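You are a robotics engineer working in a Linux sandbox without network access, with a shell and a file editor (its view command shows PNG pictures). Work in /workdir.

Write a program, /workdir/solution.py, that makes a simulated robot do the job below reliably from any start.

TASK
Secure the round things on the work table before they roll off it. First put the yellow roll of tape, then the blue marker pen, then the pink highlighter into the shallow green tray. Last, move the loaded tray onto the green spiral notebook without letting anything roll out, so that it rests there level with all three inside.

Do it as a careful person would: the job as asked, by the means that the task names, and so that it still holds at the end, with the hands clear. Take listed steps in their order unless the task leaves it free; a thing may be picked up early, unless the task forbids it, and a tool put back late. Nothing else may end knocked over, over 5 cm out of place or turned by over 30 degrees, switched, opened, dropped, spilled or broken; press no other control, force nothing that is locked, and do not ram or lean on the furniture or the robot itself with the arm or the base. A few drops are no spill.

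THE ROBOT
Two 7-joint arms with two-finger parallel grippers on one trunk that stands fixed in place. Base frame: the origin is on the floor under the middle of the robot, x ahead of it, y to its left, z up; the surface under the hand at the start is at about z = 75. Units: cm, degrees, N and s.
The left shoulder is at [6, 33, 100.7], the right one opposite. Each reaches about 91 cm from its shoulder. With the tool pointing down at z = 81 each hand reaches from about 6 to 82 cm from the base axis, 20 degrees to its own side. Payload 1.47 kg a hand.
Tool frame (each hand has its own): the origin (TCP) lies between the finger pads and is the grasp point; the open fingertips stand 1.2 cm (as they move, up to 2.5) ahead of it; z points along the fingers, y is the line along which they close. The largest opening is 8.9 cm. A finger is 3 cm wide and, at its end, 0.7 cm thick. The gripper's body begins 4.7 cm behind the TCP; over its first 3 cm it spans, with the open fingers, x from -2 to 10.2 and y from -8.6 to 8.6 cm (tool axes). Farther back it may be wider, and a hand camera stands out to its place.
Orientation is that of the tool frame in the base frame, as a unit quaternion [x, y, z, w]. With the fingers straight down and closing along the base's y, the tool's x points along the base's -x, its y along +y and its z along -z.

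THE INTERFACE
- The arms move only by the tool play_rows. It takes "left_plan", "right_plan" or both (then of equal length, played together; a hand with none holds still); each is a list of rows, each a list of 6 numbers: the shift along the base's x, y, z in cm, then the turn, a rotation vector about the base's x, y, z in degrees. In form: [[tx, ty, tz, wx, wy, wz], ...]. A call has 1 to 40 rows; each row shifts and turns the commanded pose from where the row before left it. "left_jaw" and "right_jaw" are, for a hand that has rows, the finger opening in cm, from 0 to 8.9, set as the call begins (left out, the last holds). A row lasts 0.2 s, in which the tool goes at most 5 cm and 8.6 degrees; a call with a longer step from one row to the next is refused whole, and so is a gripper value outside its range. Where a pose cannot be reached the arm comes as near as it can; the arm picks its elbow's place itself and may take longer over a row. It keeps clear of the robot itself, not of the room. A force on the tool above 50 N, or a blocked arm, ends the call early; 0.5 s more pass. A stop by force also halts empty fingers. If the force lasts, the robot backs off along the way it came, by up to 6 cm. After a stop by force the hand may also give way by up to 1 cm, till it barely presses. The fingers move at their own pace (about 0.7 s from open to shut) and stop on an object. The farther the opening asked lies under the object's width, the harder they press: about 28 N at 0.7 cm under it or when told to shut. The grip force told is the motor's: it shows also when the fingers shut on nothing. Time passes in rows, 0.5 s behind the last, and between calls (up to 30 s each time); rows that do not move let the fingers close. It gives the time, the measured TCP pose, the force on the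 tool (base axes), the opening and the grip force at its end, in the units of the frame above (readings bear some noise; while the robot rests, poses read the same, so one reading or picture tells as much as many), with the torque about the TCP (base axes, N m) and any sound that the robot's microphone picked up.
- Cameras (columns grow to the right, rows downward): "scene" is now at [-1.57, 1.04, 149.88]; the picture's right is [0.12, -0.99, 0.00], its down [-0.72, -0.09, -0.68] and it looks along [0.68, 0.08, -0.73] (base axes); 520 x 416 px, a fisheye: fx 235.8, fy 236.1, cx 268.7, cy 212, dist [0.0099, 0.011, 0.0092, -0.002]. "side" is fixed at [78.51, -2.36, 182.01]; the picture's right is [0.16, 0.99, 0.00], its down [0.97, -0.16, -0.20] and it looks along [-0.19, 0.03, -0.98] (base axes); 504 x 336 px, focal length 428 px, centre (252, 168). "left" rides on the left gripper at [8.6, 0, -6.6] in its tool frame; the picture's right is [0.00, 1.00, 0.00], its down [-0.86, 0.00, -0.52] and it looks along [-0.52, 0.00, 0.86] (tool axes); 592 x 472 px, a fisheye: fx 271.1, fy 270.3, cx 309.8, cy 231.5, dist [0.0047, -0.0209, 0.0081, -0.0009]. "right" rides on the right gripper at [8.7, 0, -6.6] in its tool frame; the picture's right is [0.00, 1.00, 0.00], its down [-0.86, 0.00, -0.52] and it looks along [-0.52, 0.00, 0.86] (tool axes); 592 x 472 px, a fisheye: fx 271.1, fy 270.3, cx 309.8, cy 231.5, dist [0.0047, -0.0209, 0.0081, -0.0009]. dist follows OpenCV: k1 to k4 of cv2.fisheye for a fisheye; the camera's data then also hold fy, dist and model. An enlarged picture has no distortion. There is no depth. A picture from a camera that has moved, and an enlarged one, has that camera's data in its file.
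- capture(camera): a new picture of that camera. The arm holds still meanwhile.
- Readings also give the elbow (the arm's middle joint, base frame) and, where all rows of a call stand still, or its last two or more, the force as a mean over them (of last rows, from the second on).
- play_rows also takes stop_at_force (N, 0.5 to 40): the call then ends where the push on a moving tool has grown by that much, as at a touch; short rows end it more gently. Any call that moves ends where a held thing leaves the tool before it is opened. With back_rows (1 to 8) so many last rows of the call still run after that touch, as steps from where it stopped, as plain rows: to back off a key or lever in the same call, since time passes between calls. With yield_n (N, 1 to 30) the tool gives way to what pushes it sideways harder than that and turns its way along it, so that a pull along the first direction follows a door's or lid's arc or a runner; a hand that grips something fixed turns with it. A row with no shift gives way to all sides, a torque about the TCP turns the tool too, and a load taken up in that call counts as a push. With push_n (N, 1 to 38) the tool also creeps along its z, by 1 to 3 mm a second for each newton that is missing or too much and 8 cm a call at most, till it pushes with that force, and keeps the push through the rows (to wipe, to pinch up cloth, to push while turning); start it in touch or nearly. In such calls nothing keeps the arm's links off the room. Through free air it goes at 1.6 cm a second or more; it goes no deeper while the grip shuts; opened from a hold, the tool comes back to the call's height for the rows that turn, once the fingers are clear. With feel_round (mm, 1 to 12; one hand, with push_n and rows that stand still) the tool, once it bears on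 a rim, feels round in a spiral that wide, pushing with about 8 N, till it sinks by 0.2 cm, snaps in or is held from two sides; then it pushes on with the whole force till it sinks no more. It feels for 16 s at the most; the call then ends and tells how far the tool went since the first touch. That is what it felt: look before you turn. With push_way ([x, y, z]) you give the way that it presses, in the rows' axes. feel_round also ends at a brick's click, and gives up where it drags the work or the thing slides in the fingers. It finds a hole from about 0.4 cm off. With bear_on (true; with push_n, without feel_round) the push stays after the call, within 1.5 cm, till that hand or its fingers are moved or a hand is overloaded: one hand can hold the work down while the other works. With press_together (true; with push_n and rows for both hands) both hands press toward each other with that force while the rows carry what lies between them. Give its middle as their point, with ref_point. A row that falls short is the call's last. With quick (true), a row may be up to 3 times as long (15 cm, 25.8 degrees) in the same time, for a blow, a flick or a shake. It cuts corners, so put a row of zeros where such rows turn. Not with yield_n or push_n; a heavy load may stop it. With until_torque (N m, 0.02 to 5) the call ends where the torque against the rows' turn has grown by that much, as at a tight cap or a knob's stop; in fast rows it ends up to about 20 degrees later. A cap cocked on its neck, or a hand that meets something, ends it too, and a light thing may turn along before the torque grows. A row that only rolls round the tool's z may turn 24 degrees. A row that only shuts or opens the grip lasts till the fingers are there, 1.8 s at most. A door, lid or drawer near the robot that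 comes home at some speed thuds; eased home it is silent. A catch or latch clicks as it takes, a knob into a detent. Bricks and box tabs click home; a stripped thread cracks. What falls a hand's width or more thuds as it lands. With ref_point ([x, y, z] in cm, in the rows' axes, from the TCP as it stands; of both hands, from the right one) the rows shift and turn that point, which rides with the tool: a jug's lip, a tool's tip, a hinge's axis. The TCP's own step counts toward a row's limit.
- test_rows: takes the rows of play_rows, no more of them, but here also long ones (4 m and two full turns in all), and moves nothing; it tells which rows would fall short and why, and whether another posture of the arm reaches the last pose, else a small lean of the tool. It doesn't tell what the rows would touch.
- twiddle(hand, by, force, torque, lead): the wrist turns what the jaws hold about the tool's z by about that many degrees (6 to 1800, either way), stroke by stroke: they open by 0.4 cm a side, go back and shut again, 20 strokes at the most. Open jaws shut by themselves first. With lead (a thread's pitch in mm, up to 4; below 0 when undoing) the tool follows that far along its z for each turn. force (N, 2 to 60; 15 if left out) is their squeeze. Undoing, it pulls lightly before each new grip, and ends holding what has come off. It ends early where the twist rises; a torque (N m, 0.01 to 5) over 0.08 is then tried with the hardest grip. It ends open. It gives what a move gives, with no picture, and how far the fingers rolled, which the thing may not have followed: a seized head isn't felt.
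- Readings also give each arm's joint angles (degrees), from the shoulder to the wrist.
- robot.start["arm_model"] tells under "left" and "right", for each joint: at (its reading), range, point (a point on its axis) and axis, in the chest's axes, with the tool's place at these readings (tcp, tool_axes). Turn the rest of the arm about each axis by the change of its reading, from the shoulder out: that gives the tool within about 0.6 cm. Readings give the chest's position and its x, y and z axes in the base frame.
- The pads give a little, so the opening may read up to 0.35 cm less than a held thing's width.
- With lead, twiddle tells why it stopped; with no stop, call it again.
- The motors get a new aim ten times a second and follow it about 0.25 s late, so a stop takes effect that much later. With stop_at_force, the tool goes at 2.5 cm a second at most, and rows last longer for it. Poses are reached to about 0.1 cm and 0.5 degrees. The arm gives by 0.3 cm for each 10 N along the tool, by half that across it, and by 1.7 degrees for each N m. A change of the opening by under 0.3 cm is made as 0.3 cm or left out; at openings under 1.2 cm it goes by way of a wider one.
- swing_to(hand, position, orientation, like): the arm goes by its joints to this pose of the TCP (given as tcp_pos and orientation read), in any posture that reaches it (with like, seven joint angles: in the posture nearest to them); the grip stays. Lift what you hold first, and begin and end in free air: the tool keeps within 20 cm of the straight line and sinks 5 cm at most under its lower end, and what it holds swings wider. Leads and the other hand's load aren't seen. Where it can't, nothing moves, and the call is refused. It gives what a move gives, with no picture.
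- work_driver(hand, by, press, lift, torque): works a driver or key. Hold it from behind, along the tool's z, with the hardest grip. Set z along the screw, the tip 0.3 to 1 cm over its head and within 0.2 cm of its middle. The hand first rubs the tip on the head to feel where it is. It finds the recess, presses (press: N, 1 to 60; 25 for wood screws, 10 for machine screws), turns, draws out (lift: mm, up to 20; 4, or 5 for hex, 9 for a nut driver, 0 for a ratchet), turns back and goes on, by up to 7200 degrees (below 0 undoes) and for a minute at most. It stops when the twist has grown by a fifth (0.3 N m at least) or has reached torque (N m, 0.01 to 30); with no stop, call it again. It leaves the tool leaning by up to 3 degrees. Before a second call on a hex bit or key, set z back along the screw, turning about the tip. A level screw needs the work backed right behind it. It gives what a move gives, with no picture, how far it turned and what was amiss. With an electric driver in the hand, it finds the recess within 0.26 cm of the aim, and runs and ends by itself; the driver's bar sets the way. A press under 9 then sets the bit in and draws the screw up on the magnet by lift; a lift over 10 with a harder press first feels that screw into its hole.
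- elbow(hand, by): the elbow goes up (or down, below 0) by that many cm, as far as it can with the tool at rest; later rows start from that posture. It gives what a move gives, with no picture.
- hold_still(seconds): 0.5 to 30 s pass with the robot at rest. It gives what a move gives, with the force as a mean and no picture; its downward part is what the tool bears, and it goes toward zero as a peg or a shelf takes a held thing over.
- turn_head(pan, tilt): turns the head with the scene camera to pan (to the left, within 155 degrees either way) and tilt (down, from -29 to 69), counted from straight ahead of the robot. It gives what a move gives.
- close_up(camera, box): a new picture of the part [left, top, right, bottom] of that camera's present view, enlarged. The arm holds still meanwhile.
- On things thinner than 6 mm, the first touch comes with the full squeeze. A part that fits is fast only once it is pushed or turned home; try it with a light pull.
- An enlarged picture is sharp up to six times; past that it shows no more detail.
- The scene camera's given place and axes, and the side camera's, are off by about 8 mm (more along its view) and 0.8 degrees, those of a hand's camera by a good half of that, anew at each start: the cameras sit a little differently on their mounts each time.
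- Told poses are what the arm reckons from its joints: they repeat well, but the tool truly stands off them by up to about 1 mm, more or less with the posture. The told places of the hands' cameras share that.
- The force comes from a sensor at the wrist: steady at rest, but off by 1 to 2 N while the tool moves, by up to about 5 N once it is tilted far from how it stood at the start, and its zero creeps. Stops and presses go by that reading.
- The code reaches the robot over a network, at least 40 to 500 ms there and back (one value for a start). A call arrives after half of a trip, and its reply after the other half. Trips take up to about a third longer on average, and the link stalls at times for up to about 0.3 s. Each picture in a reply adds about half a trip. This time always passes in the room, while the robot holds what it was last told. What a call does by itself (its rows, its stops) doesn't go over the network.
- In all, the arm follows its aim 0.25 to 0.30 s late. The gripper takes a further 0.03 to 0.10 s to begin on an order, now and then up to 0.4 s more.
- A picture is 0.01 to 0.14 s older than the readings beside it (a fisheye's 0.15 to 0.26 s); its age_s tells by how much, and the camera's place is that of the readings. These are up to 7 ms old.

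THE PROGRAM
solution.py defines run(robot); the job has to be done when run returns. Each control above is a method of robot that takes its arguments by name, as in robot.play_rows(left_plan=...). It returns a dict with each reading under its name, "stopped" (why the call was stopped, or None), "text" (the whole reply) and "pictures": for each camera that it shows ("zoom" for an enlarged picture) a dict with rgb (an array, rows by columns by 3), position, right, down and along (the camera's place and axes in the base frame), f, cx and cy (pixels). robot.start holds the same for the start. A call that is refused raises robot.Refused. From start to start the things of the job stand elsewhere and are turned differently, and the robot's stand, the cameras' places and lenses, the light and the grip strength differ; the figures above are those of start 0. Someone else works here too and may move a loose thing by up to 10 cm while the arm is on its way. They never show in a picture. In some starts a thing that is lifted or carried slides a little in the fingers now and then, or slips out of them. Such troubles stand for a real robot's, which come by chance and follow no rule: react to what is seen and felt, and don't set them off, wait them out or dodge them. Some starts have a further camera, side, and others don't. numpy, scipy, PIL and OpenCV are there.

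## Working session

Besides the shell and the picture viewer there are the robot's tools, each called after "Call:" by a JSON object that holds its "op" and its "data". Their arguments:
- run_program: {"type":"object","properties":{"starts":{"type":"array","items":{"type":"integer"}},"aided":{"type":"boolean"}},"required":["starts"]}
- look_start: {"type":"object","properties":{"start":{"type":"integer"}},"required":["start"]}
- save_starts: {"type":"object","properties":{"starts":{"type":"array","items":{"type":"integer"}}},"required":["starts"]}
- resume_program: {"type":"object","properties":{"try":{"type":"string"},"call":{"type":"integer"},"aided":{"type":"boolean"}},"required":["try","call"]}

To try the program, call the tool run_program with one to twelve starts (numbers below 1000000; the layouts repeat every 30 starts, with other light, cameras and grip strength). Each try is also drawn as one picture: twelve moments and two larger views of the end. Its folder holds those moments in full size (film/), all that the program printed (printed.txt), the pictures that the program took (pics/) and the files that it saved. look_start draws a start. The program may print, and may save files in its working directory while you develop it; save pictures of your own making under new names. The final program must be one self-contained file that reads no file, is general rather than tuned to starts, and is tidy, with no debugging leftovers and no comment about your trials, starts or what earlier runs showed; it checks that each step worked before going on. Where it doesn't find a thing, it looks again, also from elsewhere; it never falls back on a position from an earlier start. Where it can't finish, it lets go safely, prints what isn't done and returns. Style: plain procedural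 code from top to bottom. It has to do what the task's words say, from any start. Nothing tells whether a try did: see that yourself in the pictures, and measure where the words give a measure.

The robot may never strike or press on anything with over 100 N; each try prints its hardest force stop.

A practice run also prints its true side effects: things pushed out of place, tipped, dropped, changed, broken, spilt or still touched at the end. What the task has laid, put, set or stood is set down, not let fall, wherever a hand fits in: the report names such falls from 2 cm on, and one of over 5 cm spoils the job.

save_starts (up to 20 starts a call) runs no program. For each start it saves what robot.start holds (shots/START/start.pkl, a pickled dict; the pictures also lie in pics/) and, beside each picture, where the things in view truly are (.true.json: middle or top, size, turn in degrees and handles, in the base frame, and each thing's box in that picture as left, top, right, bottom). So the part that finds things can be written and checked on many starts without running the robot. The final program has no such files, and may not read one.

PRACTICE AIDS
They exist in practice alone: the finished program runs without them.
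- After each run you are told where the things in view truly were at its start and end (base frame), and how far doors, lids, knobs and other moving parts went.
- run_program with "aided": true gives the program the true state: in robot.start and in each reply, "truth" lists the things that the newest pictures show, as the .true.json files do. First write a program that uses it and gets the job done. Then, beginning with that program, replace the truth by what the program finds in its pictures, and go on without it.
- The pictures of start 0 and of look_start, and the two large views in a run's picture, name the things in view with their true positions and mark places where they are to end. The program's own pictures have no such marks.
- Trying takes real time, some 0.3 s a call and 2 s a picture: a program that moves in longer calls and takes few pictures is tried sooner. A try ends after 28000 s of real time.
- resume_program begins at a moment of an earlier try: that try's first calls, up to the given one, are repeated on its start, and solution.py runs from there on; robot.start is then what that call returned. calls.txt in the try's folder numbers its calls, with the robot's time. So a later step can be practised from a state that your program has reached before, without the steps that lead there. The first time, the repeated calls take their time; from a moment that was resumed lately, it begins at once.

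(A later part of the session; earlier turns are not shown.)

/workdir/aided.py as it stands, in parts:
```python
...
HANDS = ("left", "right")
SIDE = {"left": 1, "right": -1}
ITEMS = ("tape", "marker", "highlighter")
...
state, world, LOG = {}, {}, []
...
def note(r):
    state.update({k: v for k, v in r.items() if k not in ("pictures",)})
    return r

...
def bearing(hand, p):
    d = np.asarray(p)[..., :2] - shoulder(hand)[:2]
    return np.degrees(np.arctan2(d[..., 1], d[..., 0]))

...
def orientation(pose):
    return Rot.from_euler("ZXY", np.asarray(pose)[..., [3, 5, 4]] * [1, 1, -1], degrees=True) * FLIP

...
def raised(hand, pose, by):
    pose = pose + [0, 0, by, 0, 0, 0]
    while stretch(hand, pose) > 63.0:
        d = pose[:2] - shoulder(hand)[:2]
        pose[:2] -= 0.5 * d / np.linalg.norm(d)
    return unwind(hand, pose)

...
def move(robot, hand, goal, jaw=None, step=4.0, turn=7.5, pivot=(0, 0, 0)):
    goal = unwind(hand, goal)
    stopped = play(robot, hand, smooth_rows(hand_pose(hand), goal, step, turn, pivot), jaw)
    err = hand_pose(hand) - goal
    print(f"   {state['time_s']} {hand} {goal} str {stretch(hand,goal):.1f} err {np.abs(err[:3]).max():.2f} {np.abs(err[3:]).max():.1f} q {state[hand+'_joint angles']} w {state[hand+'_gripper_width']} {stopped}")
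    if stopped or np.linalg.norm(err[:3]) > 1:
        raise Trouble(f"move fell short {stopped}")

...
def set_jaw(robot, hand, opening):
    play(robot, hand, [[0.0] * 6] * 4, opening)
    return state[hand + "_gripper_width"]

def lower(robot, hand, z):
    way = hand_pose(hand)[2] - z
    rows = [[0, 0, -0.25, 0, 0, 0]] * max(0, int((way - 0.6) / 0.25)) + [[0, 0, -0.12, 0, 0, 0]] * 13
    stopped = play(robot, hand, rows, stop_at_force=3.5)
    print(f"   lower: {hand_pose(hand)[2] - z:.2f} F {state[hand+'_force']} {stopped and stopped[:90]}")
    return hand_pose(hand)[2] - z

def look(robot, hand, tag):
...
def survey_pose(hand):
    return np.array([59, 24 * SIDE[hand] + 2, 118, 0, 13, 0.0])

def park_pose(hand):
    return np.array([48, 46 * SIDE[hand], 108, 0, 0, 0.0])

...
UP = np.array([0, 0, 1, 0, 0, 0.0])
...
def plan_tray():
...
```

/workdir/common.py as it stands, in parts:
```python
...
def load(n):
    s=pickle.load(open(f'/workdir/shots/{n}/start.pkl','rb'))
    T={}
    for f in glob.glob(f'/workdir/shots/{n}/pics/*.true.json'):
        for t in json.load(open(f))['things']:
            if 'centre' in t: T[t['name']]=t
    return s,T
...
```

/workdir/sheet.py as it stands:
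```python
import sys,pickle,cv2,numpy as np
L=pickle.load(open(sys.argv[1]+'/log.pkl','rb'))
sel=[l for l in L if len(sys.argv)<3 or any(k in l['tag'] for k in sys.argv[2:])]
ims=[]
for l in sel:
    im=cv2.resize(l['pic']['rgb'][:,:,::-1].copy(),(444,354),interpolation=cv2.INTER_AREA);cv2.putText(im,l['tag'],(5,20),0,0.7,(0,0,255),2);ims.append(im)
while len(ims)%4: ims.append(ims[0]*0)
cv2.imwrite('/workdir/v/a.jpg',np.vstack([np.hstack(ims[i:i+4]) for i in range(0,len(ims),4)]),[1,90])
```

View /workdir/v/a.jpg

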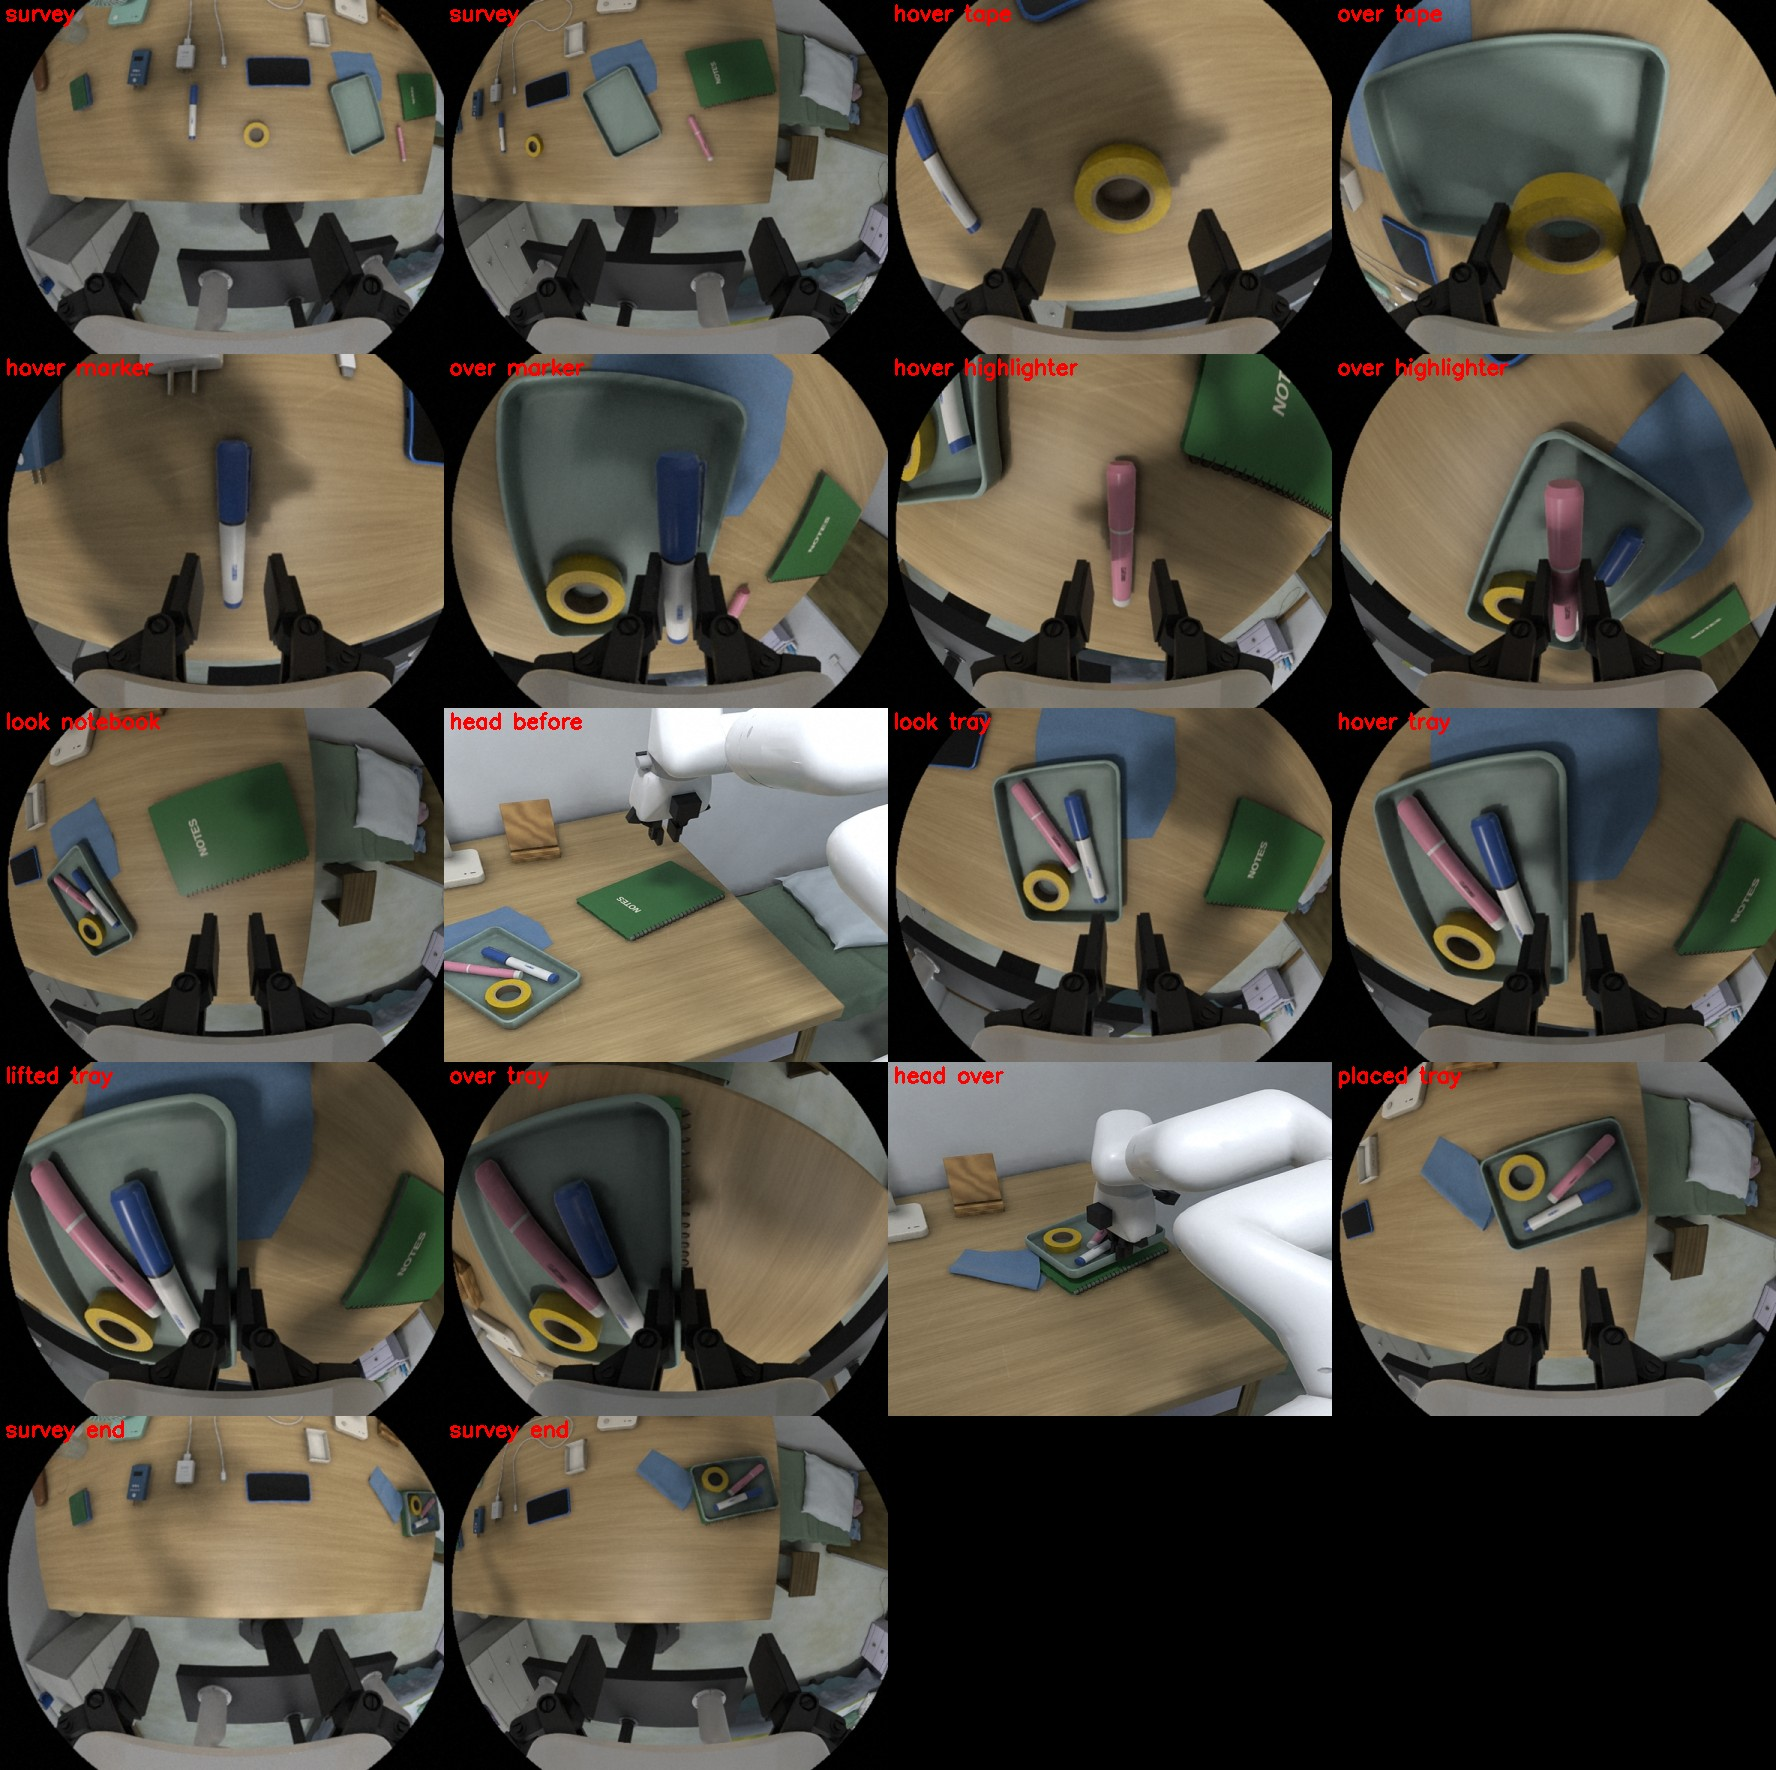

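```bash
cd /workdir; tail -25 runs/004_start0/calls.txt; ls runs/004_start0/film; python3 - <<'E'
import pickle
for st in (0,5):
  L=pickle.load(open(f'runs/004_start{st}/log.pkl','rb'))
  for l in L:
    for t in l['seen']:
        if t['name']=='screen cloth': print(l['tag'],t['centre'],[v for k,v in t.items() if 'corner' in k])
E
python3 sheet.py runs/004_start5 tray
```

```text
61 106.6 s capture
62 108.1 s turn_head
63 108.2 s close_up
64 110.4 s play_rows
65 110.5 s capture
66 110.7 s test_rows
67 112.2 s play_rows
68 112.3 s capture
69 117.2 s play_rows
70 118.4 s play_rows
71 120.0 s play_rows
72 122.0 s play_rows
73 122.0 s capture
74 128.1 s play_rows
75 128.1 s capture
76 128.2 s close_up
77 131.8 s play_rows
78 133.4 s play_rows
79 134.9 s play_rows
80 137.9 s play_rows
81 138.0 s capture
82 140.4 s play_rows
83 142.8 s play_rows
84 142.9 s capture
85 143.0 s capture
00_0s.png
01_13s.png
02_29s.png
03_41s.png
04_52s.png
05_66s.png
06_75s.png
07_93s.png
08_104s.png
09_117s.png
10_135s.png
11_143s.png
look tape [76.7, -8.8, 75.1] [[[71.5, -17.4, 75.1], [85.4, -13.5, 75.1], [82.2, 0.7, 75.1], [68.6, -3.3, 75.0]], [[82.2, 0.7, 75.1], [68.6, -3.3, 75.0], [71.5, -17.4, 75.1], [85.4, -13.5, 75.1]]]
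hover tape [76.7, -8.8, 75.1] [[[71.5, -17.4, 75.1], [85.4, -13.5, 75.1], [82.2, 0.7, 75.1], [68.6, -3.3, 75.0]], [[82.2, 0.7, 75.1], [68.6, -3.3, 75.0], [71.5, -17.4, 75.1], [85.4, -13.5, 75.1]]]
lifted tape [76.7, -8.8, 75.1] [[[71.5, -17.4, 75.1], [85.4, -13.5, 75.1], [82.2, 0.7, 75.1], [68.6, -3.3, 75.0]], [[82.2, 0.7, 75.1], [68.6, -3.3, 75.0], [71.5, -17.4, 75.1], [85.4, -13.5, 75.1]]]
over tape [76.7, -8.8, 75.1] [[[71.5, -17.4, 75.1], [85.4, -13.5, 75.1], [82.2, 0.7, 75.1], [68.6, -3.3, 75.0]], [[82.2, 0.7, 75.1], [68.6, -3.3, 75.0], [71.5, -17.4, 75.1], [85.4, -13.5, 75.1]]]
placed tape [76.6, -8.8, 75.1] [[[71.4, -17.4, 75.1], [85.3, -13.5, 75.1], [82.0, 0.7, 75.1], [68.4, -3.3, 75.0]], [[82.0, 0.7, 75.1], [68.4, -3.3, 75.0], [71.4, -17.4, 75.1], [85.3, -13.5, 75.1]]]
over marker [76.6, -8.8, 75.1] [[[71.4, -17.4, 75.1], [85.3, -13.5, 75.1], [82.0, 0.7, 75.1], [68.4, -3.3, 75.0]], [[82.0, 0.7, 75.1], [68.4, -3.3, 75.0], [71.4, -17.4, 75.1], [85.3, -13.5, 75.1]]]
placed marker [76.5, -8.6, 75.1] [[[71.3, -17.2, 75.1], [85.1, -13.2, 75.1], [81.9, 0.9, 75.1], [68.3, -3.1, 75.0]], [[81.9, 0.9, 75.1], [68.3, -3.1, 75.0], [71.3, -17.2, 75.1], [85.1, -13.2, 75.1]]]
look highlighter [76.5, -8.6, 75.1] [[[71.3, -17.2, 75.1], [85.1, -13.2, 75.1], [81.9, 0.9, 75.1], [68.3, -3.1, 75.0]], [[81.9, 0.9, 75.1], [68.3, -3.1, 75.0], [71.3, -17.2, 75.1], [85.1, -13.2, 75.1]]]
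hover highlighter [76.5, -8.6, 75.1] [[[71.3, -17.2, 75.1], [85.1, -13.2, 75.1], [81.9, 0.9, 75.1], [68.3, -3.1, 75.0]], [[81.9, 0.9, 75.1], [68.3, -3.1, 75.0], [71.3, -17.2, 75.1], [85.1, -13.2, 75.1]]]
lifted highlighter [76.5, -8.6, 75.1] [[[71.3, -17.2, 75.1], [85.1, -13.2, 75.1], [81.9, 0.9, 75.1], [68.3, -3.1, 75.0]], [[81.9, 0.9, 75.1], [68.3, -3.1, 75.0], [71.3, -17.2, 75.1], [85.1, -13.2, 75.1]]]
over highlighter [76.5, -8.6, 75.1] [[[71.3, -17.2, 75.1], [85.1, -13.2, 75.1], [81.9, 0.9, 75.1], [68.3, -3.1, 75.0]], [[81.9, 0.9, 75.1], [68.3, -3.1, 75.0], [71.3, -17.2, 75.1], [85.1, -13.2, 75.1]]]
placed highlighter [76.5, -8.6, 75.1] [[[71.3, -17.2, 75.1], [85.1, -13.2, 75.1], [81.9, 0.9, 75.1], [68.3, -3.1, 75.0]], [[81.9, 0.9, 75.1], [68.3, -3.1, 75.0], [71.3, -17.2, 75.1], [85.1, -13.2, 75.1]]]
look notebook [76.5, -8.6, 75.1] [[[71.3, -17.2, 75.1], [85.1, -13.2, 75.1], [81.9, 0.9, 75.1], [68.3, -3.1, 75.0]], [[81.9, 0.9, 75.1], [68.3, -3.1, 75.0], [71.3, -17.2, 75.1], [85.1, -13.2, 75.1]]]
head before [76.5, -8.6, 75.1] [[[71.3, -17.2, 75.1], [85.1, -13.2, 75.1], [81.9, 0.9, 75.1], [68.3, -3.1, 75.0]], [[81.9, 0.9, 75.1], [68.3, -3.1, 75.0], [71.3, -17.2, 75.1], [85.1, -13.2, 75.1]]]
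look tray [76.5, -8.6, 75.1] [[[71.3, -17.2, 75.1], [85.1, -13.2, 75.1], [81.9, 0.9, 75.1], [68.3, -3.1, 75.0]], [[81.9, 0.9, 75.1], [68.3, -3.1, 75.0], [71.3, -17.2, 75.1], [85.1, -13.2, 75.1]]]
hover tray [76.5, -8.6, 75.1] [[[71.3, -17.2, 75.1], [85.1, -13.2, 75.1], [81.9, 0.9, 75.1], [68.3, -3.1, 75.0]], [[81.9, 0.9, 75.1], [68.3, -3.1, 75.0], [71.3, -17.2, 75.1], [85.1, -13.2, 75.1]]]
lifted tray [75.8, -8.1, 75.4] [[[70.5, -16.6, 75.1], [84.4, -12.6, 75.1], [81.0, 1.5, 75.1], [68.5, -3.2, 78.5]], [[81.0, 1.5, 75.1], [68.5, -3.2, 78.5], [70.5, -16.6, 75.1], [84.4, -12.6, 75.1]]]
over tray [78.5, -20.0, 75.6] [[[77.7, -26.6, 78.4], [87.3, -16.6, 75.2], [80.9, -12.2, 75.4], [70.0, -23.4, 75.6]], [[87.3, -16.6, 75.2], [77.9, -25.7, 78.4], [73.2, -26.2, 75.1], [84.5, -17.3, 75.0]]]
head over [78.5, -20.0, 75.6] [[[77.7, -26.6, 78.4], [87.3, -16.6, 75.2], [80.9, -12.2, 75.4], [70.0, -23.4, 75.6]], [[87.3, -16.6, 75.2], [77.9, -25.7, 78.4], [73.2, -26.2, 75.1], [84.5, -17.3, 75.0]]]
placed tray [78.4, -19.9, 75.4] [[[77.8, -26.8, 76.4], [87.1, -16.1, 75.2], [81.2, -12.1, 75.9], [70.0, -23.2, 75.6]], [[87.1, -16.1, 75.2], [78.0, -25.9, 76.4], [73.1, -26.3, 75.1], [84.5, -17.3, 75.0]]]
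look tape [81.7, -8.8, 75.1] [[[76.5, -17.4, 75.0], [90.4, -13.5, 75.1], [87.2, 0.6, 75.1], [73.2, -3.3, 75.2]], [[87.2, 0.6, 75.1], [73.2, -3.3, 75.2], [76.5, -17.4, 75.0], [90.4, -13.5, 75.1]]]
hover tape [81.7, -8.8, 75.1] [[[76.5, -17.4, 75.0], [90.4, -13.5, 75.1], [87.2, 0.6, 75.1], [73.2, -3.3, 75.2]], [[87.2, 0.6, 75.1], [73.2, -3.3, 75.2], [76.5, -17.4, 75.0], [90.4, -13.5, 75.1]]]
lifted tape [81.7, -8.8, 75.1] [[[76.5, -17.4, 75.0], [90.4, -13.5, 75.1], [87.2, 0.6, 75.1], [73.2, -3.3, 75.2]], [[87.2, 0.6, 75.1], [73.2, -3.3, 75.2], [76.5, -17.4, 75.0], [90.4, -13.5, 75.1]]]
over tape [81.7, -8.8, 75.1] [[[76.5, -17.4, 75.0], [90.4, -13.5, 75.1], [87.2, 0.6, 75.1], [73.2, -3.3, 75.2]], [[87.2, 0.6, 75.1], [73.2, -3.3, 75.2], [76.5, -17.4, 75.0], [90.4, -13.5, 75.1]]]
placed tape [81.7, -8.8, 75.1] [[[76.4, -17.3, 75.1], [90.3, -13.5, 75.1], [87.2, 0.6, 75.1], [73.3, -3.2, 75.2]], [[87.2, 0.6, 75.1], [73.3, -3.2, 75.2], [76.4, -17.3, 75.1], [90.3, -13.5, 75.1]]]
look marker [81.7, -8.8, 75.1] [[[76.4, -17.3, 75.1], [90.3, -13.5, 75.1], [87.2, 0.6, 75.1], [73.3, -3.2, 75.2]], [[87.2, 0.6, 75.1], [73.3, -3.2, 75.2], [76.4, -17.3, 75.1], [90.3, -13.5, 75.1]]]
hover marker [81.7, -8.8, 75.1] [[[76.4, -17.3, 75.1], [90.3, -13.5, 75.1], [87.2, 0.6, 75.1], [73.3, -3.2, 75.2]], [[87.2, 0.6, 75.1], [73.3, -3.2, 75.2], [76.4, -17.3, 75.1], [90.3, -13.5, 75.1]]]
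lifted marker [81.7, -8.8, 75.1] [[[76.4, -17.3, 75.1], [90.3, -13.5, 75.1], [87.2, 0.6, 75.1], [73.3, -3.2, 75.2]], [[87.2, 0.6, 75.1], [73.3, -3.2, 75.2], [76.4, -17.3, 75.1], [90.3, -13.5, 75.1]]]
over marker [81.7, -8.8, 75.1] [[[76.4, -17.3, 75.1], [90.3, -13.5, 75.1], [87.2, 0.6, 75.1], [73.3, -3.2, 75.2]], [[87.2, 0.6, 75.1], [73.3, -3.2, 75.2], [76.4, -17.3, 75.1], [90.3, -13.5, 75.1]]]
placed marker [81.7, -8.8, 75.1] [[[76.4, -17.3, 75.1], [90.3, -13.5, 75.1], [87.2, 0.6, 75.1], [73.3, -3.2, 75.2]], [[87.2, 0.6, 75.1], [73.3, -3.2, 75.2], [76.4, -17.3, 75.1], [90.3, -13.5, 75.1]]]
look highlighter [81.7, -8.8, 75.1] [[[76.4, -17.3, 75.1], [90.3, -13.5, 75.1], [87.2, 0.6, 75.1], [73.3, -3.2, 75.2]], [[87.2, 0.6, 75.1], [73.3, -3.2, 75.2], [76.4, -17.3, 75.1], [90.3, -13.5, 75.1]]]
hover highlighter [81.7, -8.8, 75.1] [[[76.4, -17.3, 75.1], [90.3, -13.5, 75.1], [87.2, 0.6, 75.1], [73.3, -3.2, 75.2]], [[87.2, 0.6, 75.1], [73.3, -3.2, 75.2], [76.4, -17.3, 75.1], [90.3, -13.5, 75.1]]]
lifted highlighter [81.7, -8.8, 75.1] [[[76.4, -17.3, 75.1], [90.3, -13.5, 75.1], [87.2, 0.6, 75.1], [73.3, -3.2, 75.2]], [[87.2, 0.6, 75.1], [73.3, -3.2, 75.2], [76.4, -17.3, 75.1], [90.3, -13.5, 75.1]]]
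over highlighter [81.7, -8.8, 75.1] [[[76.4, -17.3, 75.1], [90.3, -13.5, 75.1], [87.2, 0.6, 75.1], [73.3, -3.2, 75.2]], [[87.2, 0.6, 75.1], [73.3, -3.2, 75.2], [76.4, -17.3, 75.1], [90.3, -13.5, 75.1]]]
placed highlighter [81.7, -8.8, 75.1] [[[76.4, -17.3, 75.0], [90.3, -13.5, 75.1], [87.2, 0.6, 75.1], [73.3, -3.2, 75.2]], [[87.2, 0.6, 75.1], [73.3, -3.2, 75.2], [76.4, -17.3, 75.0], [90.3, -13.5, 75.1]]]
look notebook [81.7, -8.8, 75.1] [[[76.4, -17.3, 75.0], [90.3, -13.5, 75.1], [87.2, 0.6, 75.1], [73.3, -3.2, 75.2]], [[87.2, 0.6, 75.1], [73.3, -3.2, 75.2], [76.4, -17.3, 75.0], [90.3, -13.5, 75.1]]]
head before [81.7, -8.8, 75.1] [[[76.4, -17.3, 75.0], [90.3, -13.5, 75.1], [87.2, 0.6, 75.1], [73.3, -3.2, 75.2]], [[87.2, 0.6, 75.1], [73.3, -3.2, 75.2], [76.4, -17.3, 75.0], [90.3, -13.5, 75.1]]]
look tray [81.7, -8.8, 75.1] [[[76.4, -17.3, 75.0], [90.3, -13.5, 75.1], [87.2, 0.6, 75.1], [73.3, -3.2, 75.2]], [[87.2, 0.6, 75.1], [73.3, -3.2, 75.2], [76.4, -17.3, 75.0], [90.3, -13.5, 75.1]]]
hover tray [81.7, -8.8, 75.1] [[[76.4, -17.3, 75.0], [90.3, -13.5, 75.1], [87.2, 0.6, 75.1], [73.3, -3.2, 75.2]], [[87.2, 0.6, 75.1], [73.3, -3.2, 75.2], [76.4, -17.3, 75.0], [90.3, -13.5, 75.1]]]
```

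View /workdir/runs/004_start5/film.png

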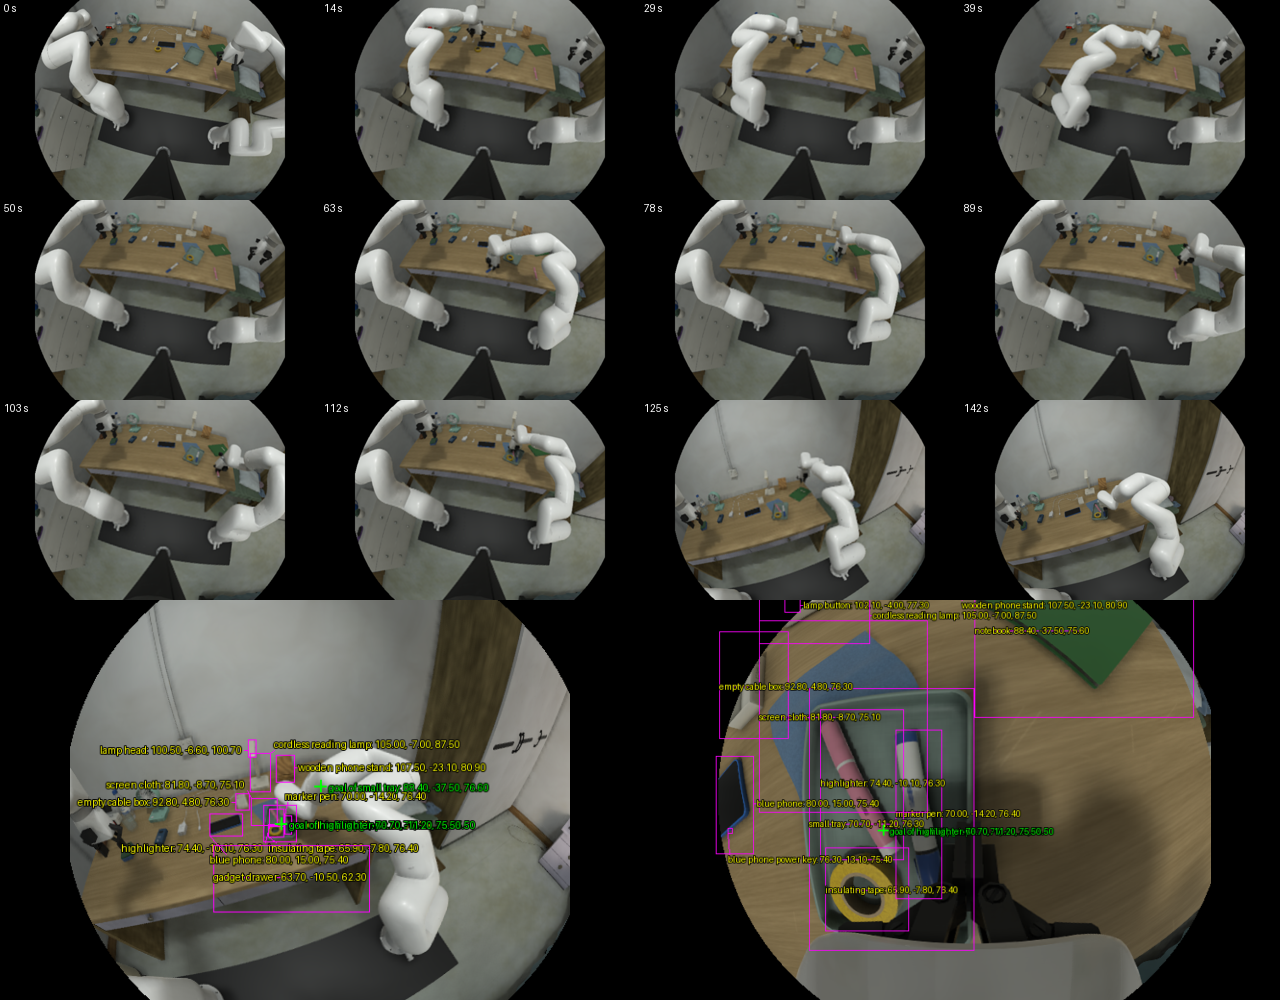

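```bash
cd /workdir; sed '/^def run(robot)/,$d' aided.py | sed 's/^    print(f"   {state/    if 0: print(f"   {state/' > lib_exp.py; cp lib_exp.py solution.py; cat >> solution.py <<'E'
def cloth(robot, tag):
    r = note(robot.hold_still(seconds=0.5))
    T = {t['name']: t for t in r['truth'] if 'centre' in t}
    c = T.get('screen cloth')
    print(tag, 'tray', T['small tray']['centre'], T['small tray']['tilt'], 'cloth', c and c['centre'], c and [p[2] for p in [v for k, v in c.items() if 'corner' in k][-1]], state['right_gripper_width'])

def run(robot):
    note(robot.start)
    for hand in HANDS:
        p = survey_pose(hand) if hand == 'right' else park_pose(hand)
        b = float(bearing(hand, p))
        note(robot.swing_to(hand=hand, position=p[:3].tolist(), orientation=orientation(p).as_quat().tolist(), like=[-b * SIDE[hand], 20, 0, 110, 0, 100, -b * SIDE[hand]]))
    look(robot, hand, 'survey')
    for n in ITEMS: world[n] = np.zeros(3)
    world['notebook'] = np.array([60, -30, 0.])
    pick = plan_tray()[0][2]
    move(robot, hand, raised(hand, pick, 13), jaw=1.8)
    look(robot, hand, 'above'); cloth(robot, 'start')
    for press in (0, 1):
        move(robot, hand, pick + 3 * UP)
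        if press: lower(robot, hand, pick[2] - 0.3)
        move(robot, hand, pick + 0.1 * UP, step=1)
        set_jaw(robot, hand, 0)
        move(robot, hand, pick + 3.6 * UP, step=0.8); cloth(robot, f'press {press} up 3.5')
        robot.close_up(camera='side', box=[100, 60, 400, 300]) if 0 else None
        move(robot, hand, pick + 8 * UP, step=0.8); cloth(robot, f'press {press} up 8')
        move(robot, hand, pick + 0.15 * UP, step=0.8)
        set_jaw(robot, hand, 1.8); cloth(robot, 'down')
    move(robot, hand, raised(hand, pick, 13))
E
```

```text
(no output)
```

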